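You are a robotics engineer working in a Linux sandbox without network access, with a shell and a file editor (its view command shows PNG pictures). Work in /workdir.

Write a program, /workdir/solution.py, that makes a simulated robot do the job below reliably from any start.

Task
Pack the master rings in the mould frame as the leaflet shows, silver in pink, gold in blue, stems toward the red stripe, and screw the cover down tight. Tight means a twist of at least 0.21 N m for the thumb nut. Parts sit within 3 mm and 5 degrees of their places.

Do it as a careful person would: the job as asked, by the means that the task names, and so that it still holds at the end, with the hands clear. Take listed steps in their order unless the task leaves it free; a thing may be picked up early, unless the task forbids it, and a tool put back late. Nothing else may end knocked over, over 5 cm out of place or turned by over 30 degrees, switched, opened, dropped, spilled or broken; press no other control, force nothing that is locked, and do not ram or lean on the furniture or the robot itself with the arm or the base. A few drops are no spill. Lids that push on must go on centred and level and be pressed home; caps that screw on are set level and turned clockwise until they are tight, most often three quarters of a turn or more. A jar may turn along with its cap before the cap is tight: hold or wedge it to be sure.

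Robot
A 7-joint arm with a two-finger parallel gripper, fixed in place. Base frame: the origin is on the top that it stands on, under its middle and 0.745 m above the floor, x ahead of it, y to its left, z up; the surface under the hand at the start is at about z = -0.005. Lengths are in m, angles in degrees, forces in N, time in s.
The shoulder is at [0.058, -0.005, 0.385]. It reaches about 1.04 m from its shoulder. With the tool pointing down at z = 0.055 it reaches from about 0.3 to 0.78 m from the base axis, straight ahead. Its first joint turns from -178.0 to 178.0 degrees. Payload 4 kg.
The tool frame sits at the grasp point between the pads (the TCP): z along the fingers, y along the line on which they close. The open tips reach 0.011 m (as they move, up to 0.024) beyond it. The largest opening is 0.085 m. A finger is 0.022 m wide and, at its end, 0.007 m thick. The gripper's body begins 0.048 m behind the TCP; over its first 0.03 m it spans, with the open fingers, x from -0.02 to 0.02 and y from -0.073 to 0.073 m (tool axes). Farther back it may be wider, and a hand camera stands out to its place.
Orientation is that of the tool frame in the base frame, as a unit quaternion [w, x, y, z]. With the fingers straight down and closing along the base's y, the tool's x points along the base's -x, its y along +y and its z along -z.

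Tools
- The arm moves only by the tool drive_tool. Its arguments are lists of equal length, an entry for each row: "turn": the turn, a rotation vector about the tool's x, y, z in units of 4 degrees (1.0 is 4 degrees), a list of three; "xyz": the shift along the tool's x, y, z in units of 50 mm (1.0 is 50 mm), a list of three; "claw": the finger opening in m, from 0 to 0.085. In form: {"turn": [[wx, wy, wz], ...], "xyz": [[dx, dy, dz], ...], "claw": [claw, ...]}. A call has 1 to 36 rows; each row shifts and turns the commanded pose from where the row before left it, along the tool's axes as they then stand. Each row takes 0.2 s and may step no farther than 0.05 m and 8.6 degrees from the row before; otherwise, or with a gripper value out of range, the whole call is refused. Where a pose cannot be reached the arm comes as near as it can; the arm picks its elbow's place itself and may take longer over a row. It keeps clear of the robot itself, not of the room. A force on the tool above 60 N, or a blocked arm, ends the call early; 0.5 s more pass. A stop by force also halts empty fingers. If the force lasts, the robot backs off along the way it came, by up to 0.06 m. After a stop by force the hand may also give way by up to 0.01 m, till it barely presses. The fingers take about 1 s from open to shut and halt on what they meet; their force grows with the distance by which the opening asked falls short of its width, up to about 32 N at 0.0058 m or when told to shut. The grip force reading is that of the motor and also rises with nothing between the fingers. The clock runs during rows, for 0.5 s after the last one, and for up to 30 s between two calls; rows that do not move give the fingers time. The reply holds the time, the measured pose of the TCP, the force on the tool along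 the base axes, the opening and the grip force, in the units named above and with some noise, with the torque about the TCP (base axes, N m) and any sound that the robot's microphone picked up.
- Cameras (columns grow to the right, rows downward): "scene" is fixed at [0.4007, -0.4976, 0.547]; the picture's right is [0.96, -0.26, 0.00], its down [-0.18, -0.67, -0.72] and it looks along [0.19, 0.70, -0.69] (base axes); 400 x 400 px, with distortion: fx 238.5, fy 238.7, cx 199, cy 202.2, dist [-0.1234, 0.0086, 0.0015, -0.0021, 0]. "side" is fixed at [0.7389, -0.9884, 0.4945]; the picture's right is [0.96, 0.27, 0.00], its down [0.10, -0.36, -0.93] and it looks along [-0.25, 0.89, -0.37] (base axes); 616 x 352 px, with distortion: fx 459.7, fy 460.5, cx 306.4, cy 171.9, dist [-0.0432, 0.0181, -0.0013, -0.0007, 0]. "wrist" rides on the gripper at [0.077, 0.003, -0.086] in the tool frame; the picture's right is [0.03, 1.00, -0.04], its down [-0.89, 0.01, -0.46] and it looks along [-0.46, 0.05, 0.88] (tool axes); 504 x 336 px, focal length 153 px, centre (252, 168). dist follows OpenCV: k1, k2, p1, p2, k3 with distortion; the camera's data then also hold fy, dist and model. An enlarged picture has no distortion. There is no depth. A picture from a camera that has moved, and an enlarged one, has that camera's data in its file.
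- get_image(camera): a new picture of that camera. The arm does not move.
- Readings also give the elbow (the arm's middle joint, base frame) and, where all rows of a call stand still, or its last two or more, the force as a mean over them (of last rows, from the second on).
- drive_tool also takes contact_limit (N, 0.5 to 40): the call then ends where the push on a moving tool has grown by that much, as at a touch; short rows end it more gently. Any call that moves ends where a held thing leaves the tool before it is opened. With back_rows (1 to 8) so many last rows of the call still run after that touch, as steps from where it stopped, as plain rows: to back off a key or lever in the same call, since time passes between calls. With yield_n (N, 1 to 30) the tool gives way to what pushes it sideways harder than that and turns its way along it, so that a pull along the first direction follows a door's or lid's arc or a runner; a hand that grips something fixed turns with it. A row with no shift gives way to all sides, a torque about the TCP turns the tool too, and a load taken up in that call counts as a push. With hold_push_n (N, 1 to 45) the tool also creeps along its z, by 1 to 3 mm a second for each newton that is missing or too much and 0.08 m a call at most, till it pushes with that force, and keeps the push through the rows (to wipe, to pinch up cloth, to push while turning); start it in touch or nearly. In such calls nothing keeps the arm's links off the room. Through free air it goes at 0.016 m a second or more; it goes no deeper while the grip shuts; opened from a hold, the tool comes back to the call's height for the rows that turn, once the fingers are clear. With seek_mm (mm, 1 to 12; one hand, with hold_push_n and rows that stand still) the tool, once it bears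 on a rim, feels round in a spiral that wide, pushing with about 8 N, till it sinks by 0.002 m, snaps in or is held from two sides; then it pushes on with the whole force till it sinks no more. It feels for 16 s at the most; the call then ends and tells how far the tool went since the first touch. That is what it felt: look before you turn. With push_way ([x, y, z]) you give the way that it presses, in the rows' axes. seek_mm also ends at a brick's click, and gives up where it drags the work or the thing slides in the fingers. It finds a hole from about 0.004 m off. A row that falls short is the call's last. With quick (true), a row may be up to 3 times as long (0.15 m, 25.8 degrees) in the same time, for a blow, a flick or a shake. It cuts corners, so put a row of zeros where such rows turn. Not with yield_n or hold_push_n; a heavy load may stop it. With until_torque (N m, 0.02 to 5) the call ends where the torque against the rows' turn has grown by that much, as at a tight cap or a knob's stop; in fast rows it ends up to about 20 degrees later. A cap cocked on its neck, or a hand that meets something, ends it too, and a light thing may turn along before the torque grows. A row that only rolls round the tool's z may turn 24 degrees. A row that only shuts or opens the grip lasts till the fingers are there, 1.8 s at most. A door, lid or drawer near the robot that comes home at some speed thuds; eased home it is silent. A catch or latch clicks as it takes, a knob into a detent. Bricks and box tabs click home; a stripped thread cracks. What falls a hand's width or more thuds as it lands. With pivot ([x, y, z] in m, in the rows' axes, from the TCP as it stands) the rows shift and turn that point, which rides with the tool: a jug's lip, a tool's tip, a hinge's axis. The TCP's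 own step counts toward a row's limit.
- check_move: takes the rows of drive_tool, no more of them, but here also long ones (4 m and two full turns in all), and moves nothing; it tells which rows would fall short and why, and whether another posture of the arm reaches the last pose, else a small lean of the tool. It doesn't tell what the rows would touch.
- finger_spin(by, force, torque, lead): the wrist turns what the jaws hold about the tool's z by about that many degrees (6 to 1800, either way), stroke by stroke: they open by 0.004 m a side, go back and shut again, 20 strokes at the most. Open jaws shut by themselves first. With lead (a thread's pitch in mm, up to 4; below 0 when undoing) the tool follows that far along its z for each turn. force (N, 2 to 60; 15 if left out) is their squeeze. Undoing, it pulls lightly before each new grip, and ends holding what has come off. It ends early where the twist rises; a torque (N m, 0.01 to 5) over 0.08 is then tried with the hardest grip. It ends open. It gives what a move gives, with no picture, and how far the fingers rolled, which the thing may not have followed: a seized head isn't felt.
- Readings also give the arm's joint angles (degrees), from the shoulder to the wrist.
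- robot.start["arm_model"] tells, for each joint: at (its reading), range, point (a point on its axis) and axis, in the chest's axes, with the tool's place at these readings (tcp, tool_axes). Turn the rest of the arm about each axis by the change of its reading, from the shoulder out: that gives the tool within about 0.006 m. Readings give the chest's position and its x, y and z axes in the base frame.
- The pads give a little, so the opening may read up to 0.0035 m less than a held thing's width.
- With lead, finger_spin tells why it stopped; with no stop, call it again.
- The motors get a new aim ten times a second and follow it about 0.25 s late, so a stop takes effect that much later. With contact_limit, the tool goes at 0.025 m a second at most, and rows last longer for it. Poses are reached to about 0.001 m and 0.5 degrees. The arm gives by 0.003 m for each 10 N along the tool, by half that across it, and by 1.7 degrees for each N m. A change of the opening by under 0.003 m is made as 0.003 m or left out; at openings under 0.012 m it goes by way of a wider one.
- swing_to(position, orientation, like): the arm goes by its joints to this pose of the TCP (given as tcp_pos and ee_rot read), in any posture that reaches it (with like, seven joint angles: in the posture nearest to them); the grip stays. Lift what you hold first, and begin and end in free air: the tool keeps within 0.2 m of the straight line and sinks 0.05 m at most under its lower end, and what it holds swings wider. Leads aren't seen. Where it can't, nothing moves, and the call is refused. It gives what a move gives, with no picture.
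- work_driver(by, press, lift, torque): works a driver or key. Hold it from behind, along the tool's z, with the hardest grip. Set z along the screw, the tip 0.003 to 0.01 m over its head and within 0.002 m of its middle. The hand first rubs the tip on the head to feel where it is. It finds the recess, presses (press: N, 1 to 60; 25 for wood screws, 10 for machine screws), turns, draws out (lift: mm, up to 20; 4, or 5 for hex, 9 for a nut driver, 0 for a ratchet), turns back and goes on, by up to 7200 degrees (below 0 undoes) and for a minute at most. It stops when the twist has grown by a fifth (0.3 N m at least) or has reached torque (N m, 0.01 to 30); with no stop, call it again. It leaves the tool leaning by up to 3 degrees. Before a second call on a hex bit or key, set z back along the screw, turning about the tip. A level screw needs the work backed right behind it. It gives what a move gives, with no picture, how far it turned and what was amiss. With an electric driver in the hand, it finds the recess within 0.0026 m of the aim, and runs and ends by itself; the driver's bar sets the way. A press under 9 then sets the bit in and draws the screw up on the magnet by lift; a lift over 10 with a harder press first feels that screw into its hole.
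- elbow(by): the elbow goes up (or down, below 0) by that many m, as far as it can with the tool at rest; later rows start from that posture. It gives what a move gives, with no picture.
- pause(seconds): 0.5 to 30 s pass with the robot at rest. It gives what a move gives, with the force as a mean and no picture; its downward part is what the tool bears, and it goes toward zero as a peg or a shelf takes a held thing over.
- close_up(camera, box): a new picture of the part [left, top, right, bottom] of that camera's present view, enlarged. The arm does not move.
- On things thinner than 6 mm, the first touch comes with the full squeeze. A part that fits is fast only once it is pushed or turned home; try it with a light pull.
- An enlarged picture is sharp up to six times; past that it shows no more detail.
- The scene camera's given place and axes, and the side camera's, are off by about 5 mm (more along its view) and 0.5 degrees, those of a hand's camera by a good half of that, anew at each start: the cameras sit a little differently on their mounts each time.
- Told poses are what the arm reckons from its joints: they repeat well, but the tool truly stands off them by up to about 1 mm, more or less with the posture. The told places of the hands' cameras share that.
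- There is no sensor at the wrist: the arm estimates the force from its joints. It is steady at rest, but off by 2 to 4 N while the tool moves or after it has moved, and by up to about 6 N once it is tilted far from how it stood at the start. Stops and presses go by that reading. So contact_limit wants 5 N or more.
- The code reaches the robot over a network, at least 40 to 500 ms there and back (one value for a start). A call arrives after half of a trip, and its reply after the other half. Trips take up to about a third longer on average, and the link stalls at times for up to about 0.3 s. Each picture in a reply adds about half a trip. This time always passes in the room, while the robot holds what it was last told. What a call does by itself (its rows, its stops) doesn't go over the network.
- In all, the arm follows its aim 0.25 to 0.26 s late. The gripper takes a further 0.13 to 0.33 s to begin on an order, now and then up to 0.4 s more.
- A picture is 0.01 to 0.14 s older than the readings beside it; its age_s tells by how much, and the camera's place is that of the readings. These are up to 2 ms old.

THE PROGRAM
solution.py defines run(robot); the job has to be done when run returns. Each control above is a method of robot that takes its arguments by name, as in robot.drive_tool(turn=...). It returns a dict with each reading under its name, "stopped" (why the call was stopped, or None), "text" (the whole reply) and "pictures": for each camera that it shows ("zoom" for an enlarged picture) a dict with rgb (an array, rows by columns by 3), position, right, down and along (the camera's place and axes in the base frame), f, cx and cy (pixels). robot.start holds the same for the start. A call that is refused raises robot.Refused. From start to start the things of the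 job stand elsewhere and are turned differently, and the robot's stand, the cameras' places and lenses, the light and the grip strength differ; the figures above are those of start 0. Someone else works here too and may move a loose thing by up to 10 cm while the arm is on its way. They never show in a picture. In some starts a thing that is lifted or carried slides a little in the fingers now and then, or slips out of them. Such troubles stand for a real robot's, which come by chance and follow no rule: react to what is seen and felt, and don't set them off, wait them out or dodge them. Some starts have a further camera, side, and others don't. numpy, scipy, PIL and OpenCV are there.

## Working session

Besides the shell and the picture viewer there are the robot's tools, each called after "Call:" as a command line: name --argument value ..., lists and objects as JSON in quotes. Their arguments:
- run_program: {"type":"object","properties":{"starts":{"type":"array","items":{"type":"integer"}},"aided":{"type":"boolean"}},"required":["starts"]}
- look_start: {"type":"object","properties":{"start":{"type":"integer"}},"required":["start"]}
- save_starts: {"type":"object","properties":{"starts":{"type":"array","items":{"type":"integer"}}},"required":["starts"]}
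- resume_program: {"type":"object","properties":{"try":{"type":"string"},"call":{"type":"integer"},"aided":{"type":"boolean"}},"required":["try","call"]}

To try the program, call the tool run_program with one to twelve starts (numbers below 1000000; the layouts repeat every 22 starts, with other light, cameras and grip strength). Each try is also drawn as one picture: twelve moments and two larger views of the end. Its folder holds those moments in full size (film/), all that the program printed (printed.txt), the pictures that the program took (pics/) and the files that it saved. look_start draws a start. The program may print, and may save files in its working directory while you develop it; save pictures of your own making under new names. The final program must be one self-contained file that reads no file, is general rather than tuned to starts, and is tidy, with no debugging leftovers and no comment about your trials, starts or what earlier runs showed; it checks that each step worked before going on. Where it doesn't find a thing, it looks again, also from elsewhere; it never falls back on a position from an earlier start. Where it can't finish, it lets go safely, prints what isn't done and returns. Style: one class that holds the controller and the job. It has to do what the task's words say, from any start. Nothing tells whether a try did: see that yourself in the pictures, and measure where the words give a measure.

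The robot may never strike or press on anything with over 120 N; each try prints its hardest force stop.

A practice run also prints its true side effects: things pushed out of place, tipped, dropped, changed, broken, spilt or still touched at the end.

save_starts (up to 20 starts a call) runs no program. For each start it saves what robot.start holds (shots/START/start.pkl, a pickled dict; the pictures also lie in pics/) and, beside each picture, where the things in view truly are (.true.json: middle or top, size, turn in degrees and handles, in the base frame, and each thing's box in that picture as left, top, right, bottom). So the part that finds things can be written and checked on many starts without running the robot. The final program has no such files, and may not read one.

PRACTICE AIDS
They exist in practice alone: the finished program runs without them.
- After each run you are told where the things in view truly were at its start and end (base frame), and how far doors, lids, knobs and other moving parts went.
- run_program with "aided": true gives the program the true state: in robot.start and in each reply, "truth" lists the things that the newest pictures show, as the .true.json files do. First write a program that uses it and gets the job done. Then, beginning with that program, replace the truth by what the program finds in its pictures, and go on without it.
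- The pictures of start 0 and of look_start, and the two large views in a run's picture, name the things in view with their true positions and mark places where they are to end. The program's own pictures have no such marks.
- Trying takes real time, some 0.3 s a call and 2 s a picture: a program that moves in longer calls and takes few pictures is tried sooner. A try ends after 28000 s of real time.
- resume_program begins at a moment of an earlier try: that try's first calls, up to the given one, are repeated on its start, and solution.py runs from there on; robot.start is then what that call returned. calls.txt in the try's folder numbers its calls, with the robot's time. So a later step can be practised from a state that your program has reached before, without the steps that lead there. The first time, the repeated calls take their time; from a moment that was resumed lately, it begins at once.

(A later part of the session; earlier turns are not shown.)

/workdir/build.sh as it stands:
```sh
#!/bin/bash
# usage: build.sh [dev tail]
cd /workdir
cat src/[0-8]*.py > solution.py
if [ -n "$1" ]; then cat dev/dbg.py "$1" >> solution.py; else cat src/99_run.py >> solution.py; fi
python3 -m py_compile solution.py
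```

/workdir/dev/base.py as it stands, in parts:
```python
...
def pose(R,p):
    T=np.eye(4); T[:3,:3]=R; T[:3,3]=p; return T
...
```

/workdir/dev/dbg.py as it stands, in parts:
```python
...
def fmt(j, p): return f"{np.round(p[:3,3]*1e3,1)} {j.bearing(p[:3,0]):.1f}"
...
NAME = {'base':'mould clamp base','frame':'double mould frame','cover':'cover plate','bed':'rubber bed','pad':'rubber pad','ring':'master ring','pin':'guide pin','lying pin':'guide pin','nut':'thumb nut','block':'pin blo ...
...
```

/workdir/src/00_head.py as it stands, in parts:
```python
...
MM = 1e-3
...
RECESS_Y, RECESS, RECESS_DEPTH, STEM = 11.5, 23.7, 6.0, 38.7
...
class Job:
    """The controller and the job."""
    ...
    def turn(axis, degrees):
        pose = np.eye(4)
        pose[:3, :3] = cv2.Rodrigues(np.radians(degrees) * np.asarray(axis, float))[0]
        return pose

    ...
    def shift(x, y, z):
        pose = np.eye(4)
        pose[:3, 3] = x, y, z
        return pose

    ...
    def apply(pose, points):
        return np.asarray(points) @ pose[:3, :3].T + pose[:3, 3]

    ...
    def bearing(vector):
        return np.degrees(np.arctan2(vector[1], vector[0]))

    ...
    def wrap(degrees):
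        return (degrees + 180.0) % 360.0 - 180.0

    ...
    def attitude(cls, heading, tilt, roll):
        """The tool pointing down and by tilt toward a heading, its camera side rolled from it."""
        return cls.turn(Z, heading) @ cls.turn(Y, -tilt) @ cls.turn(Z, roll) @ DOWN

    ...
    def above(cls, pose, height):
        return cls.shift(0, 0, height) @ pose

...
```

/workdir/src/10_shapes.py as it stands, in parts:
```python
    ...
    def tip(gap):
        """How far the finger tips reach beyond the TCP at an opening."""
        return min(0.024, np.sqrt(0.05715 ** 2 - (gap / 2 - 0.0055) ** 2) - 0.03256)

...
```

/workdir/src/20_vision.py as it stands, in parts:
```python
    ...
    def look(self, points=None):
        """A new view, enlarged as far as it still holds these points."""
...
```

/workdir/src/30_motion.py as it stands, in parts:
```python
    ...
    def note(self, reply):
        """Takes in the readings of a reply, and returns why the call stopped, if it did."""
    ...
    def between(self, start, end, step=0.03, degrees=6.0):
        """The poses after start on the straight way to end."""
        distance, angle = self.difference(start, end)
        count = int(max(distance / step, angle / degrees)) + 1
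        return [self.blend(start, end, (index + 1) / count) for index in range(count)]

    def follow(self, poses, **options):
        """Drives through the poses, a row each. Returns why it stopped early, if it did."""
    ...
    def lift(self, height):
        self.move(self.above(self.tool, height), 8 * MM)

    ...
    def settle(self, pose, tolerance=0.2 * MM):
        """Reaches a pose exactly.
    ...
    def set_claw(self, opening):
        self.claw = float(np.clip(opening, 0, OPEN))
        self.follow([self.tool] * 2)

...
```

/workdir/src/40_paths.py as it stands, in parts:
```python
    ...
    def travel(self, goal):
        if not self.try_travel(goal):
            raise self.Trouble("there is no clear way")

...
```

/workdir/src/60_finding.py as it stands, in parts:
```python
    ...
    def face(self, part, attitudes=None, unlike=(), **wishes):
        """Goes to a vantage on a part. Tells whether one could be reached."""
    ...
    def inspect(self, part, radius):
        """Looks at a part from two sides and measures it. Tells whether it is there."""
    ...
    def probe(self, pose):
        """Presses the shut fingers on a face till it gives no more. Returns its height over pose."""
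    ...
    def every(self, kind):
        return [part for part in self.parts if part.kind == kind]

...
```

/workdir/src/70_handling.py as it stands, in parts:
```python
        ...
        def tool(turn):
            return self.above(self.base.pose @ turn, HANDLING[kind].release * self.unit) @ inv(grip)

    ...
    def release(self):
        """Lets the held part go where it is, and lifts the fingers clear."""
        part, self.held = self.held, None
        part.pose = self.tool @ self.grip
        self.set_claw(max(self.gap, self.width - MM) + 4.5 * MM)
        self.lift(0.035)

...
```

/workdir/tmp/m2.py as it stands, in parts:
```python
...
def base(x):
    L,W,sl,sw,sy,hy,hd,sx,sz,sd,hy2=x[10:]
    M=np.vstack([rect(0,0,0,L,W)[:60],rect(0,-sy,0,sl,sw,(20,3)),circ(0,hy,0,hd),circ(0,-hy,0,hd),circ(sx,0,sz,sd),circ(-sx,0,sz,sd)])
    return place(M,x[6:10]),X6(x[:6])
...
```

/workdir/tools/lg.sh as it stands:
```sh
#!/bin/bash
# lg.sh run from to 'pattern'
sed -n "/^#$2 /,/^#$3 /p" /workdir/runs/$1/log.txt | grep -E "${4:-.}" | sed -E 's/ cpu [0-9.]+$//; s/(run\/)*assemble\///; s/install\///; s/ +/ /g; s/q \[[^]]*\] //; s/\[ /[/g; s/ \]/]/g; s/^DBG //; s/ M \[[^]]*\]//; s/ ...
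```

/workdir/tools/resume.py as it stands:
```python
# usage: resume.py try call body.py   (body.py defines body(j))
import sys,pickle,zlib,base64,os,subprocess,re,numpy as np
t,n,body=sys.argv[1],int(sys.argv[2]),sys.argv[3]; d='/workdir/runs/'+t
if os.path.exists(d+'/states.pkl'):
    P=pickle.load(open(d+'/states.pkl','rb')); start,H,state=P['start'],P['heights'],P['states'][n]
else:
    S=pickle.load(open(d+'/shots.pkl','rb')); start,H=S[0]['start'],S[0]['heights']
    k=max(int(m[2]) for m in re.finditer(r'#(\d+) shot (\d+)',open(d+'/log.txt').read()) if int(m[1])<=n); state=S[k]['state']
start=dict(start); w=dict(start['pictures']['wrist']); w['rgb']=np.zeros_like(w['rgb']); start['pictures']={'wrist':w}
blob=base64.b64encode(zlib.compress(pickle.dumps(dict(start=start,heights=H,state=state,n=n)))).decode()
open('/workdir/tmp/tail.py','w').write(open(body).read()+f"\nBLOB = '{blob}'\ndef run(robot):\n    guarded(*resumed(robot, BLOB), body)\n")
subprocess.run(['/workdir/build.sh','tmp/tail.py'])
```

View /workdir/tmp/a.png

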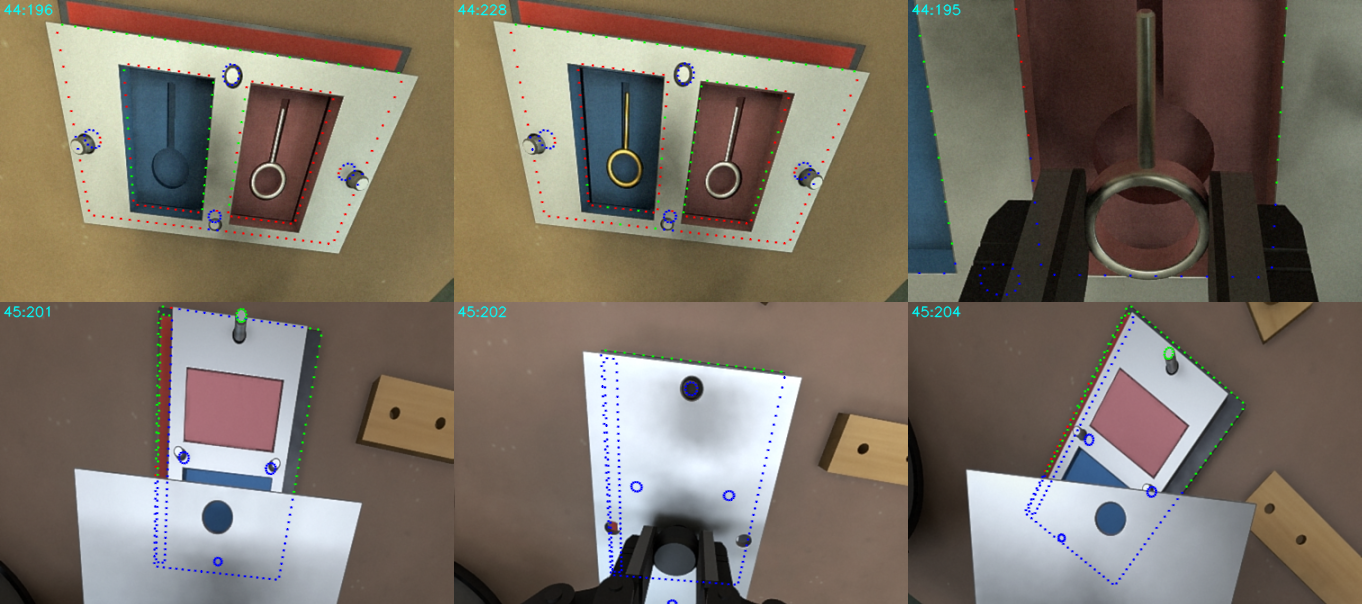

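```bash
cd /workdir && tools/lg.sh 022_start44 993 1006 ; tools/lg.sh 022_start44 1208 1220 ; sed -n '/^99[4-6]/p' runs/022_start44/calls.txt | cut -c1-300
```

```text
#993 place/settle 4 [309.8 -149.9 46.2] F [-2.2, 1.3, -1.0] gap 21.1 44.9 
#994 place/feel 7 [309.5 -149.9 43.6] F [-3.5, 2.5, 0.4] gap 21.1 45.2 STOP 5
#995 place/release/set_claw 2 [309.5 -149.9 43.6] F [-3.1, 2.4, 0.3] gap 24.8 0.1 
#996 place/release/lift 5 [309.5 -149.8 78.5] F [-0.4, -1.3, -1.3] gap 25.2 0.0 
place ring done
#997 confirm/probe/travel/try_travel 1 [312.4 -151.2 88.2] F [-0.8, 1.6, 0.0] gap 25.2 0.0 
#998 confirm/probe/set_claw 2 [312.3 -151. 88.3] F [-1.2, 1.2, -0.7] gap 0.0 33.5 
#999 confirm/probe/feel 7 [311.5 -151.7 53.6] F [-0.4, 0.2, 1.2] gap 0.0 33.4 
#1000 confirm/probe/feel 24 [311.8 -151.7 43.] F [-2.1, -0.5, 1.1] gap 0.0 33.2 STOP 15
#1001 confirm/probe/rest 0 [311.8 -151.6 43.] F [-2.0, -0.6, 0.9] gap 0.0 33.7 
#1002 confirm/probe/lift 1 [311.6 -151.5 47.1] F [-1.7, -0.7, -1.3] gap 0.0 33.1 
#1003 confirm/probe/feel 17 [312.1 -151.9 43.1] F [-0.4, 0.1, -0.1] gap 0.0 33.9 STOP 7
#1004 confirm/probe/rest 0 [312.2 -151.8 43.1] F [-1.0, -0.2, -0.6] gap 0.0 33.3 
#1005 confirm/probe/lift 6 [311.9 -152.2 88.2] F [-2.6, -1.8, -0.8] gap 0.0 33.4 
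probe 0.54
#1006 confirm/face/try_travel 2 [312.4 -151.1 93.8] F [-1.6, -1.5, -2.4] gap 0.0 33.8 
#1208 place/feel 7 [341. -99.3 43.5] F [-1.5, -0.1, 1.1] gap 21.1 45.1 STOP 4
#1209 place/release/set_claw 2 [341. -99.4 43.6] F [-1.8, -0.6, 0.3] gap 24.8 0.1 
#1210 place/release/lift 5 [340.3 -99.5 78.4] F [-1.0, 0.8, -0.7] gap 25.2 0.1 
place ring done
#1211 confirm/probe/travel/try_travel 1 [343.7 -100.5 88.] F [0.1, 0.2, -1.9] gap 25.2 0.0 
#1212 confirm/probe/set_claw 2 [343.8 -100.5 88.] F [0.2, 0.2, -2.0] gap 0.0 33.7 
#1213 confirm/probe/feel 7 [344.1 -100.9 53.7] F [-0.4, -0.9, 0.9] gap 0.0 33.8 
#1214 confirm/probe/feel 24 [344. -100.2 42.8] F [-0.7, 0.4, 0.8] gap 0.0 34.7 STOP 15
#1215 confirm/probe/rest 0 [344.1 -100.4 42.8] F [-0.7, 0.2, 0.6] gap 0.0 34.8 
#1216 confirm/probe/lift 1 [343.8 -100.3 47.1] F [-2.0, -0.9, -0.8] gap 0.0 33.9 
#1217 confirm/probe/feel 17 [344.2 -100.5 42.8] F [-1.3, -1.3, 1.0] gap 0.0 34.9 STOP 7
#1218 confirm/probe/rest 0 [344.1 -100.4 42.8] F [-1.2, -1.4, 0.7] gap 0.0 33.7 
#1219 confirm/probe/lift 6 [344.2 -100.2 88.1] F [0.0, -2.1, -0.9] gap 0.0 33.9 
probe 0.29
#1220 confirm/face/try_travel 2 [344.4 -100.3 93.7] F [-0.7, 0.4, -1.5] gap 0.0 34.0 
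994 1473.5 s drive_tool
995 1474.7 s drive_tool
996 1476.3 s drive_tool
```

```bash
cd /workdir && cat >> dev/dbg.py <<'E'
def truth(j, *kinds):
    j.look(); b = inv(j.base.pose)
    for t in j.robot.truth:
        if t['name'] in [NAME[k] for k in kinds]:
            print('  ', t['name'][-5:], np.round(j.apply(b, t['centre']) * 1e3, 1), round(j.wrap(t['yaw'] - j.bearing(j.base.pose[:3, 0]))), t['tilt'], end='')
    print(' | z', round(j.tool[2, 3] * 1e3, 1), 'gap', j.gap, j.reply['ft_force'])
E
cat > tmp/body.py <<'E'
def body(j):
    truth(j, 'frame', 'ring')
    part, j.held = j.held, None
    j.set_claw(j.gap + 4.5 * MM); truth(j, 'frame', 'ring')
    for k in range(4):
        j.lift(0.004); truth(j, 'frame', 'ring')
    j.lift(0.02); truth(j, 'frame', 'ring')
E
python3 tools/resume.py 022_start44 994 tmp/body.py
```

```text
(no output)
```

Call:
resume_program --try "022_start44" --call 994 --aided true

```text
start 44: the program ran to its end; ended at 1483 s after 13 calls; force stops 0; side effects: none; picture: runs/023_start44/film.png
truly, at the start (base frame, m): mould clamp base middle [0.333, -0.129, 0.021], turned 57.0 degrees; double mould frame middle [0.199, 0.033, 0.004], turned -42.0 degrees; cover plate middle [0.525, -0.29, 0.007], turned 144.0 degrees; guide pin middle [0.578, -0.128, 0.017], turned 161.0 degrees; rubber bed middle [0.401, 0.32, 0.0], turned 49.0 degrees; master ring middle [0.486, 0.031, 0.019], turned -97.0 degrees; rubber pad middle [0.367, 0.132, 0.01], turned -42.0 degrees; guide pin middle [0.591, -0.163, 0.017], turned 65.0 degrees; rubber bed middle [0.262, 0.193, 0.0], turned -40.0 degrees; master ring middle [0.486, 0.091, 0.019], turned -91.0 degrees; rubber pad middle [0.862, -0.219, 0.01], turned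 -15.0 degrees; thumb nut middle [0.531, -0.06, 0.002], turned 24.0 degrees; thumb nut middle [0.715, -0.237, 0.002], turned 33.0 degrees; pin block middle [0.6, -0.185, 0.002], turned -69.0 degrees
truly, at the end (base frame, m): mould clamp base middle [0.333, -0.129, 0.021], turned 57.0 degrees; double mould frame middle [0.334, -0.129, 0.017], turned -123.0 degrees; cover plate middle [0.525, -0.29, 0.007], turned 144.0 degrees; guide pin middle [0.303, -0.11, 0.019], turned 27.0 degrees; rubber bed middle [0.318, -0.155, 0.013], turned 57.0 degrees; master ring middle [0.32, -0.156, 0.016], turned -123.0 degrees; rubber pad middle [0.367, 0.132, 0.01], turned -42.0 degrees; guide pin middle [0.363, -0.148, 0.019], turned 27.0 degrees; rubber bed middle [0.35, -0.104, 0.013], turned 57.0 degrees; master ring middle [0.486, 0.091, 0.019], turned -91.0 degrees; rubber pad middle [0.862, -0.219, 0.01], turned -15.0 degrees; thumb nut middle [0.531, -0.06, 0.002], turned 24.0 degrees; thumb nut middle [0.715, -0.237, 0.002], turned 33.0 degrees; ring rest middle [0.5, 0.06, 0.008], turned -91.0 degrees; wooden block middle [0.367, 0.132, 0.001], turned -42.0 degrees; pin block middle [0.6, -0.185, 0.002], turned -69.0 degrees
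   frame [0.4 0.3 9.6] 180 0    ring [-29.8  -2.5  12.6] 180 177    ring [267.7  -8.8  11.6] -148 0 | z 43.7 gap 0.0211 [-3.5, 2.5, 0.4]
   frame [0.4 0.3 9.6] 180 0    ring [-29.8  -2.5   8.6] 180 180    ring [267.7  -8.8  11.6] -148 0 | z 43.9 gap 0.0252 [-3.3, 1.6, 0.2]
   frame [0.4 0.3 9.6] 180 0    ring [-29.8  -2.5   8.6] 180 180    ring [267.7  -8.8  11.6] -148 0 | z 47.3 gap 0.0252 [-0.7, -0.1, -0.3]
   frame [0.4 0.3 9.6] 180 0    ring [-29.8  -2.5   8.6] 180 180    ring [267.7  -8.8  11.6] -148 0 | z 51.9 gap 0.0252 [-0.7, -0.3, -1.4]
   frame [0.4 0.3 9.6] 180 0    ring [-29.8  -2.5   8.6] 180 180    ring [267.7  -8.8  11.6] -148 0 | z 55.6 gap 0.0252 [-0.7, -0.6, -0.3]
   frame [0.4 0.3 9.6] 180 0    ring [-29.8  -2.5   8.6] 180 180    ring [267.7  -8.8  11.6] -148 0 | z 60.0 gap 0.0252 [0.1, -1.1, -0.2]
   frame [0.4 0.3 9.6] 180 0    ring [-29.8  -2.5   8.6] 180 180    ring [267.7  -8.8  11.6] -148 0 | z 79.9 gap 0.0252 [-1.1, -0.3, -0.5]
real 13 cpu 1 MB 212
```

```bash
cd /workdir && cat > tmp/body.py <<'E'
def body(j):
    part = j.held; goal = j.above(j.tool @ j.grip, -0.0047)
    j.release(); truth(j, 'frame')
    feel, lift = j.feel, j.lift
    def f(*a): r = feel(*a); print('feel', end=''); truth(j, 'frame'); return r
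    def l(*a): lift(*a); print('lift', end=''); truth(j, 'frame')
    j.feel, j.lift = f, l
    j.probe(goal @ j.shift(0, -4 * MM, 0))
    print(j.bearing((inv(j.base.pose) @ j.tool)[:3, 0]))
    j.face(j.every('frame')[0], distance=0.17); truth(j, 'frame')
E
python3 tools/resume.py 022_start44 994 tmp/body.py
```

```text
(no output)
```

Call:
resume_program --try "022_start44" --call 994 --aided true

```text
start 44: the program ran to its end; ended at 1474 s after 0 calls; force stops 0; side effects: mould bed0 is still touched; mould master0 is still touched; picture: runs/024_start44/film.png
truly, at the start (base frame, m): mould clamp base middle [0.333, -0.129, 0.021], turned 57.0 degrees; double mould frame middle [0.199, 0.033, 0.004], turned -42.0 degrees; cover plate middle [0.525, -0.29, 0.007], turned 144.0 degrees; guide pin middle [0.578, -0.128, 0.017], turned 161.0 degrees; rubber bed middle [0.401, 0.32, 0.0], turned 49.0 degrees; master ring middle [0.486, 0.031, 0.019], turned -97.0 degrees; rubber pad middle [0.367, 0.132, 0.01], turned -42.0 degrees; guide pin middle [0.591, -0.163, 0.017], turned 65.0 degrees; rubber bed middle [0.262, 0.193, 0.0], turned -40.0 degrees; master ring middle [0.486, 0.091, 0.019], turned -91.0 degrees; rubber pad middle [0.862, -0.219, 0.01], turned -15.0 degrees; thumb nut middle [0.531, -0.06, 0.002], turned 24.0 degrees; thumb nut middle [0.715, -0.237, 0.002], turned 33.0 degrees; pin block middle [0.6, -0.185, 0.002], turned -69.0 degrees
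truly, at the end (base frame, m): mould clamp base middle [0.333, -0.129, 0.021], turned 57.0 degrees; double mould frame middle [0.334, -0.129, 0.017], turned -123.0 degrees; cover plate middle [0.525, -0.29, 0.007], turned 144.0 degrees; rubber bed middle [0.318, -0.155, 0.013], turned 57.0 degrees; master ring middle [0.32, -0.156, 0.02], turned -123.0 degrees; rubber pad middle [0.367, 0.132, 0.01], turned -42.0 degrees; guide pin middle [0.363, -0.148, 0.019], turned 27.0 degrees; rubber bed middle [0.35, -0.104, 0.013], turned 57.0 degrees; master ring middle [0.486, 0.091, 0.019], turned -91.0 degrees; rubber pad middle [0.862, -0.219, 0.01], turned -15.0 degrees; thumb nut middle [0.531, -0.06, 0.002], turned 24.0 degrees; thumb nut middle [0.715, -0.237, 0.002], turned 33.0 degrees; ring rest middle [0.5, 0.06, 0.008], turned -91.0 degrees; wooden block middle [0.367, 0.132, 0.001], turned -42.0 degrees; pin block middle [0.6, -0.185, 0.002], turned -69.0 degrees; leaflet middle [0.648, 0.156, 0.13], turned -44.0 degrees
FAILED AttributeError("'NoneType' object has no attribute 'pose' and no __dict__ for setting new attributes")
real 0 cpu 1 MB 212
```

```bash
cd /workdir && python3 tools/resume.py 022_start44 993 tmp/body.py
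```

```text
(no output)
```

Call:
resume_program --try "022_start44" --call 994 --aided true

```text
start 44: the program ran to its end; ended at 1477 s after 3 calls; force stops 0; side effects: none; picture: runs/025_start44/film.png
truly, at the start (base frame, m): mould clamp base middle [0.333, -0.129, 0.021], turned 57.0 degrees; double mould frame middle [0.199, 0.033, 0.004], turned -42.0 degrees; cover plate middle [0.525, -0.29, 0.007], turned 144.0 degrees; guide pin middle [0.578, -0.128, 0.017], turned 161.0 degrees; rubber bed middle [0.401, 0.32, 0.0], turned 49.0 degrees; master ring middle [0.486, 0.031, 0.019], turned -97.0 degrees; rubber pad middle [0.367, 0.132, 0.01], turned -42.0 degrees; guide pin middle [0.591, -0.163, 0.017], turned 65.0 degrees; rubber bed middle [0.262, 0.193, 0.0], turned -40.0 degrees; master ring middle [0.486, 0.091, 0.019], turned -91.0 degrees; rubber pad middle [0.862, -0.219, 0.01], turned -15.0 degrees; thumb nut middle [0.531, -0.06, 0.002], turned 24.0 degrees; thumb nut middle [0.715, -0.237, 0.002], turned 33.0 degrees; pin block middle [0.6, -0.185, 0.002], turned -69.0 degrees
truly, at the end (base frame, m): mould clamp base middle [0.333, -0.129, 0.021], turned 57.0 degrees; double mould frame middle [0.334, -0.129, 0.017], turned -123.0 degrees; cover plate middle [0.525, -0.29, 0.007], turned 144.0 degrees; rubber bed middle [0.318, -0.155, 0.013], turned 57.0 degrees; master ring middle [0.32, -0.156, 0.016], turned -123.0 degrees; rubber pad middle [0.367, 0.132, 0.01], turned -42.0 degrees; guide pin middle [0.363, -0.148, 0.019], turned 27.0 degrees; rubber bed middle [0.35, -0.104, 0.013], turned 57.0 degrees; master ring middle [0.486, 0.091, 0.019], turned -91.0 degrees; rubber pad middle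 [0.862, -0.219, 0.01], turned -15.0 degrees; thumb nut middle [0.531, -0.06, 0.002], turned 24.0 degrees; thumb nut middle [0.715, -0.237, 0.002], turned 33.0 degrees; ring rest middle [0.5, 0.06, 0.008], turned -91.0 degrees; wooden block middle [0.367, 0.132, 0.001], turned -42.0 degrees; pin block middle [0.6, -0.185, 0.002], turned -69.0 degrees; leaflet middle [0.648, 0.156, 0.13], turned -44.0 degrees
   frame [0.4 0.3 9.6] 180 0 | z 78.6 gap 0.0252 [-0.6, -1.8, -0.4]
FAILED AttributeError("Can't get local object 'body.<locals>.f'")
real 5 cpu 1 MB 212
```

```bash
cd /workdir && cat > tmp/body.py <<'E'
def body(j):
    part = j.held; goal = j.above(j.tool @ j.grip, -0.0047)
    j.release()
    feel, lift = Job.feel, Job.lift
    def f(*a): r = feel(*a); print('feel', end=''); truth(j, 'frame'); return r
    def l(*a): lift(*a); print('lift', end=''); truth(j, 'frame')
    Job.feel, Job.lift = f, l
    j.probe(goal @ j.shift(0, -4 * MM, 0))
    print(j.bearing((inv(j.base.pose) @ j.tool)[:3, 0]))
    j.face(j.every('frame')[0], distance=0.17); truth(j, 'frame')
E
python3 tools/resume.py 022_start44 993 tmp/body.py
```

```text
(no output)
```

Call:
resume_program --try "022_start44" --call 994 --aided true

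```text
start 44: the program ran to its end; ended at 1495 s after 18 calls; force stops 0; side effects: none; picture: runs/026_start44/film.png
truly, at the start (base frame, m): mould clamp base middle [0.333, -0.129, 0.021], turned 57.0 degrees; double mould frame middle [0.199, 0.033, 0.004], turned -42.0 degrees; cover plate middle [0.525, -0.29, 0.007], turned 144.0 degrees; guide pin middle [0.578, -0.128, 0.017], turned 161.0 degrees; rubber bed middle [0.401, 0.32, 0.0], turned 49.0 degrees; master ring middle [0.486, 0.031, 0.019], turned -97.0 degrees; rubber pad middle [0.367, 0.132, 0.01], turned -42.0 degrees; guide pin middle [0.591, -0.163, 0.017], turned 65.0 degrees; rubber bed middle [0.262, 0.193, 0.0], turned -40.0 degrees; master ring middle [0.486, 0.091, 0.019], turned -91.0 degrees; rubber pad middle [0.862, -0.219, 0.01], turned -15.0 degrees; thumb nut middle [0.531, -0.06, 0.002], turned 24.0 degrees; thumb nut middle [0.715, -0.237, 0.002], turned 33.0 degrees; pin block middle [0.6, -0.185, 0.002], turned -69.0 degrees
truly, at the end (base frame, m): mould clamp base middle [0.333, -0.129, 0.021], turned 57.0 degrees; double mould frame middle [0.334, -0.129, 0.017], turned -123.0 degrees; cover plate middle [0.525, -0.29, 0.007], turned 144.0 degrees; guide pin middle [0.303, -0.11, 0.019], turned 27.0 degrees; rubber bed middle [0.318, -0.155, 0.013], turned 57.0 degrees; master ring middle [0.32, -0.156, 0.016], turned -123.0 degrees; rubber pad middle [0.367, 0.132, 0.01], turned -42.0 degrees; guide pin middle [0.363, -0.148, 0.019], turned 27.0 degrees; rubber bed middle [0.35, -0.104, 0.013], turned 57.0 degrees; master ring middle [0.486, 0.091, 0.019], turned -91.0 degrees; rubber pad middle [0.862, -0.219, 0.01], turned -15.0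 degrees; thumb nut middle [0.531, -0.06, 0.002], turned 24.0 degrees; thumb nut middle [0.715, -0.237, 0.002], turned 33.0 degrees; wooden block middle [0.367, 0.132, 0.001], turned -42.0 degrees; ring rest middle [0.5, 0.06, 0.008], turned -91.0 degrees; pin block middle [0.6, -0.185, 0.002], turned -69.0 degrees
feel   frame [0.4 0.3 9.6] 180 0 | z 55.9 gap 0.0 [1.0, -0.4, 0.2]
feel   frame [0.4 0.3 9.6] 180 0 | z 44.4 gap 0.0 [-1.2, -0.4, 0.9]
lift   frame [0.4 0.3 9.6] 180 0 | z 48.7 gap 0.0 [-1.8, -0.1, -0.2]
feel   frame [0.4 0.3 9.6] 180 0 | z 44.6 gap 0.0 [-1.9, -0.1, 0.6]
lift   frame [0.4 0.3 9.6] 180 0 | z 89.5 gap 0.0 [-0.6, -0.2, -1.5]
-89.85791845512897
   frame [0.4 0.3 9.6] 180 0 | z 133.0 gap 0.0 [-1.0, -2.7, -0.5]
real 23 cpu 2 MB 212
```

```bash
cd /workdir && tools/lg.sh 022_start44 1006 1010; cat > tmp/body.py <<'E'
def body(j):
    part = j.held; bed = min(j.every('bed'), key=lambda b: b.seat[0, 3])
    goal = j.base.pose @ bed.seat @ j.shift(0, RECESS_Y * j.unit, 0)
    j.release()
    for k in range(3):
        print(j.probe(goal @ j.shift(0, -4 * MM, 0)), j.bearing((inv(j.base.pose) @ j.tool)[:3, 0]), end=''); truth(j, 'frame', 'bed')
        j.face(j.every('frame')[0], distance=0.17); truth(j, 'frame')
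E
python3 tools/resume.py 022_start44 993 tmp/body.py
```

```text
#1006 confirm/face/try_travel 2 [312.4 -151.1 93.8] F [-1.6, -1.5, -2.4] gap 0.0 33.8 
#1007 confirm/face/try_travel/swing 0 [269.2 -94.9 132.7] F [-0.6, -2.1, -1.6] gap 0.0 33.2 
#1008 confirm/face/try_travel/swing/rest 0 [269.2 -95.1 132.4] F [-0.5, -2.1, -1.6] gap 0.0 33.6 
#1009 confirm/face/try_travel 2 [269.2 -95.1 132.5] F [-0.5, -2.1, -1.6] gap 0.0 34.0 
#1010 shot 196 confirm/sight/look
```

Call:
resume_program --try "022_start44" --call 994 --aided true

```text
start 44: the program ran to its end; ended at 1532 s after 38 calls; force stops 0; side effects: none; picture: runs/027_start44/film.png
truly, at the start (base frame, m): mould clamp base middle [0.333, -0.129, 0.021], turned 57.0 degrees; double mould frame middle [0.199, 0.033, 0.004], turned -42.0 degrees; cover plate middle [0.525, -0.29, 0.007], turned 144.0 degrees; guide pin middle [0.578, -0.128, 0.017], turned 161.0 degrees; rubber bed middle [0.401, 0.32, 0.0], turned 49.0 degrees; master ring middle [0.486, 0.031, 0.019], turned -97.0 degrees; rubber pad middle [0.367, 0.132, 0.01], turned -42.0 degrees; guide pin middle [0.591, -0.163, 0.017], turned 65.0 degrees; rubber bed middle [0.262, 0.193, 0.0], turned -40.0 degrees; master ring middle [0.486, 0.091, 0.019], turned -91.0 degrees; rubber pad middle [0.862, -0.219, 0.01], turned -15.0 degrees; thumb nut middle [0.531, -0.06, 0.002], turned 24.0 degrees; thumb nut middle [0.715, -0.237, 0.002], turned 33.0 degrees; pin block middle [0.6, -0.185, 0.002], turned -69.0 degrees
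truly, at the end (base frame, m): mould clamp base middle [0.333, -0.129, 0.021], turned 57.0 degrees; double mould frame middle [0.334, -0.129, 0.017], turned -123.0 degrees; cover plate middle [0.525, -0.29, 0.007], turned 144.0 degrees; guide pin middle [0.303, -0.11, 0.019], turned 27.0 degrees; rubber bed middle [0.318, -0.155, 0.013], turned 57.0 degrees; master ring middle [0.32, -0.156, 0.016], turned -123.0 degrees; rubber pad middle [0.367, 0.132, 0.01], turned -42.0 degrees; guide pin middle [0.363, -0.148, 0.019], turned 27.0 degrees; rubber bed middle [0.35, -0.104, 0.013], turned 57.0 degrees; master ring middle [0.486, 0.091, 0.019], turned -91.0 degrees; rubber pad middle [0.862, -0.219, 0.01], turned -15.0 degrees; thumb nut middle [0.531, -0.06, 0.002], turned 24.0 degrees; thumb nut middle [0.715, -0.237, 0.002], turned 33.0 degrees; wooden block middle [0.367, 0.132, 0.001], turned -42.0 degrees; ring rest middle [0.5, 0.06, 0.008], turned -91.0 degrees; pin block middle [0.6, -0.185, 0.002], turned -69.0 degrees
0.0003318246759415333 -89.88318526455096   frame [0.4 0.3 9.6] 180 0   r bed [-30.1  -0.3   5.6] 0 0   r bed [30.1  0.3  5.6] 0 0 | z 89.4 gap 0.0 [-0.6, 1.5, -1.4]
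   frame [0.4 0.3 9.6] 180 0 | z 132.6 gap 0.0 [-1.0, -0.7, -1.0]
0.00023182467594153044 -90.00416830313763   frame [0.4 0.3 9.6] 180 0   r bed [-30.1  -0.3   5.6] 0 0   r bed [30.1  0.3  5.6] 0 0 | z 89.9 gap 0.0 [-1.1, 0.7, -0.4]
   frame [0.4 0.3 9.6] 180 0 | z 131.7 gap 0.0 [-0.9, -1.5, -1.1]
0.0003318246759415333 -89.98094627737694   frame [0.4 0.3 9.6] 180 0   r bed [-30.1  -0.3   5.6] 0 0   r bed [30.1  0.3  5.6] 0 0 | z 89.2 gap 0.0 [-2.7, 0.0, -2.7]
   frame [0.4 0.3 9.6] 180 0 | z 132.6 gap 0.0 [-1.6, -0.2, -0.2]
real 55 cpu 3 MB 212
```

```bash
cd /workdir && grep -h 'release' runs/027_start44/log.txt | cut -c1-170; grep -E '^#99[56] ' runs/022_start44/log.txt | cut -c1-190; cat > tmp/body.py <<'E'
def body(j):
    truth(j, 'frame', 'bed', 'pin')
E
python3 tools/resume.py 022_start44 996 tmp/body.py
```

```text
#994 t1477.0 release/set_claw 2  [ 309.6 -149.8   43.9] q [-31  48   0 133   0   3  -1] F [-3.1, 1.8, 0.5] M [-0.2, -0.51, 0.25] gap 25.2 0.1 
#995 t1478.6 release/lift 5  [ 309.5 -149.5   79. ] q [-31  41   0 133   0   9  -2] F [-0.5, -1.0, -1.0] M [0.11, -0.15, 0.09] gap 25.2 0.0 
#995 t1474.7 assemble/install/place/release/set_claw 2  [ 309.5 -149.9   43.6] q [-31  48   0 133   0   3  -1] F [-3.1, 2.4, 0.3] M [-0.28, -0.48, 0.38] gap 24.8 0.1 
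#996 t1476.3 assemble/install/place/release/lift 5  [ 309.5 -149.8   78.5] q [-31  41   0 133   0   9  -1] F [-0.4, -1.3, -1.3] M [0.09, -0.08, 0.08] gap 25.2 0.0 
```

Call:
resume_program --try "022_start44" --call 996 --aided true

```text
start 44: the program ran to its end; ended at 1477 s after 1 calls; force stops 0; side effects: none; picture: runs/028_start44/film.png
truly, at the start (base frame, m): mould clamp base middle [0.333, -0.129, 0.021], turned 57.0 degrees; double mould frame middle [0.199, 0.033, 0.004], turned -42.0 degrees; cover plate middle [0.525, -0.29, 0.007], turned 144.0 degrees; guide pin middle [0.578, -0.128, 0.017], turned 161.0 degrees; rubber bed middle [0.401, 0.32, 0.0], turned 49.0 degrees; master ring middle [0.486, 0.031, 0.019], turned -97.0 degrees; rubber pad middle [0.367, 0.132, 0.01], turned -42.0 degrees; guide pin middle [0.591, -0.163, 0.017], turned 65.0 degrees; rubber bed middle [0.262, 0.193, 0.0], turned -40.0 degrees; master ring middle [0.486, 0.091, 0.019], turned -91.0 degrees; rubber pad middle [0.862, -0.219, 0.01], turned -15.0 degrees; thumb nut middle [0.531, -0.06, 0.002], turned 24.0 degrees; thumb nut middle [0.715, -0.237, 0.002], turned 33.0 degrees; pin block middle [0.6, -0.185, 0.002], turned -69.0 degrees
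truly, at the end (base frame, m): mould clamp base middle [0.333, -0.129, 0.021], turned 57.0 degrees; double mould frame middle [0.333, -0.13, 0.028], turned -123.0 degrees; cover plate middle [0.525, -0.29, 0.007], turned 144.0 degrees; rubber bed middle [0.317, -0.154, 0.013], turned 57.0 degrees; master ring middle [0.318, -0.156, 0.016], turned -122.0 degrees; rubber pad middle [0.367, 0.132, 0.01], turned -42.0 degrees; guide pin middle [0.363, -0.148, 0.019], turned 27.0 degrees; rubber bed middle [0.349, -0.104, 0.013], turned 57.0 degrees; master ring middle [0.486, 0.091, 0.019], turned -91.0 degrees; rubber pad middle [0.862, -0.219, 0.01], turned -15.0 degrees; thumb nut middle [0.531, -0.06, 0.002], turned 24.0 degrees; thumb nut middle [0.715, -0.237, 0.002], turned 33.0 degrees; ring rest middle [0.5, 0.06, 0.008], turned -91.0 degrees; wooden block middle [0.367, 0.132, 0.001], turned -42.0 degrees; pin block middle [0.6, -0.185, 0.002], turned -69.0 degrees; leaflet middle [0.648, 0.156, 0.13], turned -44.0 degrees
   frame [-0.9  0.6 20.6] 180 0   r bed [-29.8   1.1   5.6] 0 0   e pin [  0.1 -34.4  11.6] -30 0   r bed [29.6  1.2  5.6] 0 0 | z 78.9 gap 0.0252 [-0.4, -1.3, -1.3]
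real 1 cpu 1 MB 212
```

```bash
cd /workdir && cat > tmp/body.py <<'E'
def seek(j, goal, mm):
    tool = goal @ j.attitude(-90, 0, 0) @ j.shift(0, 0, -j.tip(0))
    j.travel(j.above(tool, 0.03)); j.set_claw(0); j.feel(j.above(tool, -0.005), 2 * MM); truth(j, 'ring')
    r = j.robot.drive_tool(turn=[[0, 0, 0]] * 3, xyz=[[0, 0, 0]] * 3, claw=[0] * 3, hold_push_n=12, seek_mm=mm); j.note(r)
    print(r['time'], r['stopped'], [l for l in r['text'].splitlines() if 'seek' in l or 'felt' in l]); truth(j, 'ring')
    j.lift(0.04); truth(j, 'ring', 'base')
def body(j):
    part = j.held; bed = min(j.every('bed'), key=lambda b: b.seat[0, 3])
    goal = j.base.pose @ bed.seat @ j.shift(0, RECESS_Y * j.unit, 0)
    t = j.tool @ j.shift(0.0015, 0.0015, 0)
    j.lift(0.005); j.settle(j.above(t, 0.004)); j.feel(j.above(t, -0.003)); truth(j, 'ring')
    j.held = None
    j.set_claw(j.gap + 0.0018); truth(j, 'ring'); j.lift(0.03); truth(j, 'ring')
    seek(j, goal @ j.shift(0, -0.004, 0), 5)
E
python3 tools/resume.py 022_start44 993 tmp/body.py
```

```text
(no output)
```

Call:
resume_program --try "022_start44" --call 994 --aided true

```text
start 44: the program ran to its end; ended at 1513 s after 20 calls; force stops 0; side effects: none; picture: runs/029_start44/film.png
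truly, at the start (base frame, m): mould clamp base middle [0.333, -0.129, 0.021], turned 57.0 degrees; double mould frame middle [0.199, 0.033, 0.004], turned -42.0 degrees; cover plate middle [0.525, -0.29, 0.007], turned 144.0 degrees; guide pin middle [0.578, -0.128, 0.017], turned 161.0 degrees; rubber bed middle [0.401, 0.32, 0.0], turned 49.0 degrees; master ring middle [0.486, 0.031, 0.019], turned -97.0 degrees; rubber pad middle [0.367, 0.132, 0.01], turned -42.0 degrees; guide pin middle [0.591, -0.163, 0.017], turned 65.0 degrees; rubber bed middle [0.262, 0.193, 0.0], turned -40.0 degrees; master ring middle [0.486, 0.091, 0.019], turned -91.0 degrees; rubber pad middle [0.862, -0.219, 0.01], turned -15.0 degrees; thumb nut middle [0.531, -0.06, 0.002], turned 24.0 degrees; thumb nut middle [0.715, -0.237, 0.002], turned 33.0 degrees; pin block middle [0.6, -0.185, 0.002], turned -69.0 degrees
truly, at the end (base frame, m): mould clamp base middle [0.333, -0.129, 0.021], turned 57.0 degrees; double mould frame middle [0.333, -0.13, 0.017], turned -123.0 degrees; cover plate middle [0.525, -0.29, 0.007], turned 144.0 degrees; guide pin middle [0.303, -0.11, 0.019], turned 28.0 degrees; rubber bed middle [0.317, -0.155, 0.013], turned 57.0 degrees; master ring middle [0.319, -0.157, 0.016], turned -123.0 degrees; rubber pad middle [0.367, 0.132, 0.01], turned -42.0 degrees; guide pin middle [0.363, -0.148, 0.019], turned 27.0 degrees; rubber bed middle [0.349, -0.104, 0.013], turned 57.0 degrees; master ring middle [0.486, 0.091, 0.019], turned -91.0 degrees; rubber pad middle [0.862, -0.219, 0.01], turned -15.0 degrees; thumb nut middle [0.531, -0.06, 0.002], turned 24.0 degrees; thumb nut middle [0.715, -0.237, 0.002], turned 33.0 degrees; ring rest middle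 [0.5, 0.06, 0.008], turned -91.0 degrees; wooden block middle [0.367, 0.132, 0.001], turned -42.0 degrees; pin block middle [0.6, -0.185, 0.002], turned -69.0 degrees
    ring [-32.4  -4.2  14.6] 180 177    ring [267.7  -8.8  11.6] -148 0 | z 44.9 gap 0.0211 [-1.2, -0.3, 1.7]
    ring [-32.1  -2.8  14.6] 177 159    ring [267.7  -8.8  11.6] -148 0 | z 44.8 gap 0.0232 [-1.4, 0.0, 1.2]
    ring [-32.1  -2.8  14.6] 177 159    ring [267.7  -8.8  11.6] -148 0 | z 75.0 gap 0.0232 [-1.4, -0.5, -1.1]
    ring [-32.1  -2.8  14.6] 177 159    ring [267.7  -8.8  11.6] -148 0 | z 48.8 gap 0.0 [-1.3, -1.9, 1.8]
1510.4 None []
    ring [-31.2  -2.2   8.6] 180 180    ring [267.7  -8.8  11.6] -148 0 | z 42.8 gap 0.0 [-1.2, -0.6, 8.9]
    base [-0.1  1.1 13.6] 0 0    ring [-31.2  -2.2   8.6] 180 180    ring [267.7  -8.8  11.6] -148 0 | z 79.7 gap 0.0 [-0.1, -0.9, -1.1]
real 56 cpu 1 MB 212
```

```bash
cd /workdir && cat > tmp/body.py <<'E'
def seek(j, pose, goal, mm):
    hand = j.shift(0, -0.004, 0) @ j.attitude(-90, 0, 0) @ j.shift(0, 0, -j.tip(0))
    tool = pose @ hand
    j.travel(j.above(tool, 0.03)); j.set_claw(0); j.feel(j.above(tool, -0.005), 2 * MM); truth(j, 'ring')
    end = goal @ hand; end[2, 3] = j.tool[2, 3]
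    print(j.follow([j.tool] * 3 + j.between(j.tool, end, 0.7 * MM, 1), hold_push_n=7)); truth(j, 'ring')
    r = j.robot.drive_tool(turn=[[0, 0, 0]] * 3, xyz=[[0, 0, 0]] * 3, claw=[0] * 3, hold_push_n=12, seek_mm=mm); j.note(r)
    print(r['time'], r['stopped'], r['text'][:200]); truth(j, 'ring')
    j.lift(0.04); truth(j, 'ring', 'base')
def body(j):
    part = j.held; bed = min(j.every('bed'), key=lambda b: b.seat[0, 3])
    goal = j.base.pose @ bed.seat @ j.shift(0, RECESS_Y * j.unit, 0)
    pose = goal @ j.shift(0.006, 0.005, 0.0058) @ j.turn(Z, -12)
    t = j.tool @ inv(goal) @ goal; t = pose @ j.shift(0, 0, -0.0058) @ inv(goal) @ j.tool
    j.lift(0.012); j.settle(j.above(t, 0.009))
    j.held = None
    j.set_claw(j.gap + 0.002); j.lift(0.03); truth(j, 'ring')
    part.pose = pose; part.fallen = True
    print(j.inspect(part, 0.02), fmt(j, inv(goal) @ part.pose))
    seek(j, j.shift(*part.pose[:3, 3]) @ j.turn(Z, j.bearing(part.pose[:3, 0])), goal, 5)
E
python3 tools/resume.py 022_start44 993 tmp/body.py
```

```text
(no output)
```

Call:
resume_program --try "022_start44" --call 994 --aided true

```text
start 44: the program ran to its end; ended at 1533 s after 33 calls; force stops 0; side effects: none; picture: runs/030_start44/film.png
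truly, at the start (base frame, m): mould clamp base middle [0.333, -0.129, 0.021], turned 57.0 degrees; double mould frame middle [0.199, 0.033, 0.004], turned -42.0 degrees; cover plate middle [0.525, -0.29, 0.007], turned 144.0 degrees; guide pin middle [0.578, -0.128, 0.017], turned 161.0 degrees; rubber bed middle [0.401, 0.32, 0.0], turned 49.0 degrees; master ring middle [0.486, 0.031, 0.019], turned -97.0 degrees; rubber pad middle [0.367, 0.132, 0.01], turned -42.0 degrees; guide pin middle [0.591, -0.163, 0.017], turned 65.0 degrees; rubber bed middle [0.262, 0.193, 0.0], turned -40.0 degrees; master ring middle [0.486, 0.091, 0.019], turned -91.0 degrees; rubber pad middle [0.862, -0.219, 0.01], turned -15.0 degrees; thumb nut middle [0.531, -0.06, 0.002], turned 24.0 degrees; thumb nut middle [0.715, -0.237, 0.002], turned 33.0 degrees; pin block middle [0.6, -0.185, 0.002], turned -69.0 degrees
truly, at the end (base frame, m): mould clamp base middle [0.333, -0.129, 0.021], turned 57.0 degrees; double mould frame middle [0.334, -0.129, 0.017], turned -123.0 degrees; cover plate middle [0.525, -0.29, 0.007], turned 144.0 degrees; guide pin middle [0.303, -0.11, 0.019], turned 27.0 degrees; rubber bed middle [0.318, -0.154, 0.013], turned 57.0 degrees; master ring middle [0.319, -0.155, 0.017], turned -127.0 degrees; rubber pad middle [0.367, 0.132, 0.01], turned -42.0 degrees; guide pin middle [0.363, -0.148, 0.019], turned 27.0 degrees; rubber bed middle [0.35, -0.104, 0.013], turned 57.0 degrees; master ring middle [0.486, 0.091, 0.019], turned -91.0 degrees; rubber pad middle [0.862, -0.219, 0.01], turned -15.0 degrees; thumb nut middle [0.531, -0.06, 0.002], turned 24.0 degrees; thumb nut middle [0.715, -0.237, 0.002], turned 33.0 degrees; ring rest middle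 [0.5, 0.06, 0.008], turned -91.0 degrees; pin block middle [0.6, -0.185, 0.002], turned -69.0 degrees; wooden block middle [0.367, 0.132, 0.001], turned -42.0 degrees
    ring [-27.3   2.7  13.6] 169 177    ring [267.7  -8.8  11.6] -148 0 | z 82.9 gap 0.0232 [-2.4, 0.2, -0.7]
True [5.9 5.4 4.4] -12.1
    ring [-26.4   3.2  14.6] 169 180    ring [267.7  -8.8  11.6] -148 0 | z 48.3 gap 0.0 [-1.8, -1.0, 1.8]
None
    ring [-28.1   2.1  13.6] 172 172    ring [267.7  -8.8  11.6] -148 0 | z 47.7 gap 0.0 [-2.6, 2.2, 4.7]
1530.8 None time: 1530.8
tcp_pos: [0.3145, -0.1536, 0.0444]
ee_rot: [-0.001, 0.96, -0.282, 0.0]
ft_force: [-3.2, -3.2, 7.8]
mean force: [-3.06, -1.9, 7.74]
moment: [0.08, -0.33, 0.28]
finger_gap: 0.0
finger_force
    ring [-29.5  -1.2   9.6] 176 162    ring [267.7  -8.8  11.6] -148 0 | z 44.4 gap 0.0 [-3.2, -3.2, 7.8]
    base [-0.1  1.1 13.6] 0 0    ring [-29.5  -1.2   9.6] 176 163    ring [267.7  -8.8  11.6] -148 0 | z 81.2 gap 0.0 [-0.9, -0.5, -0.4]
real 66 cpu 1 MB 212
```

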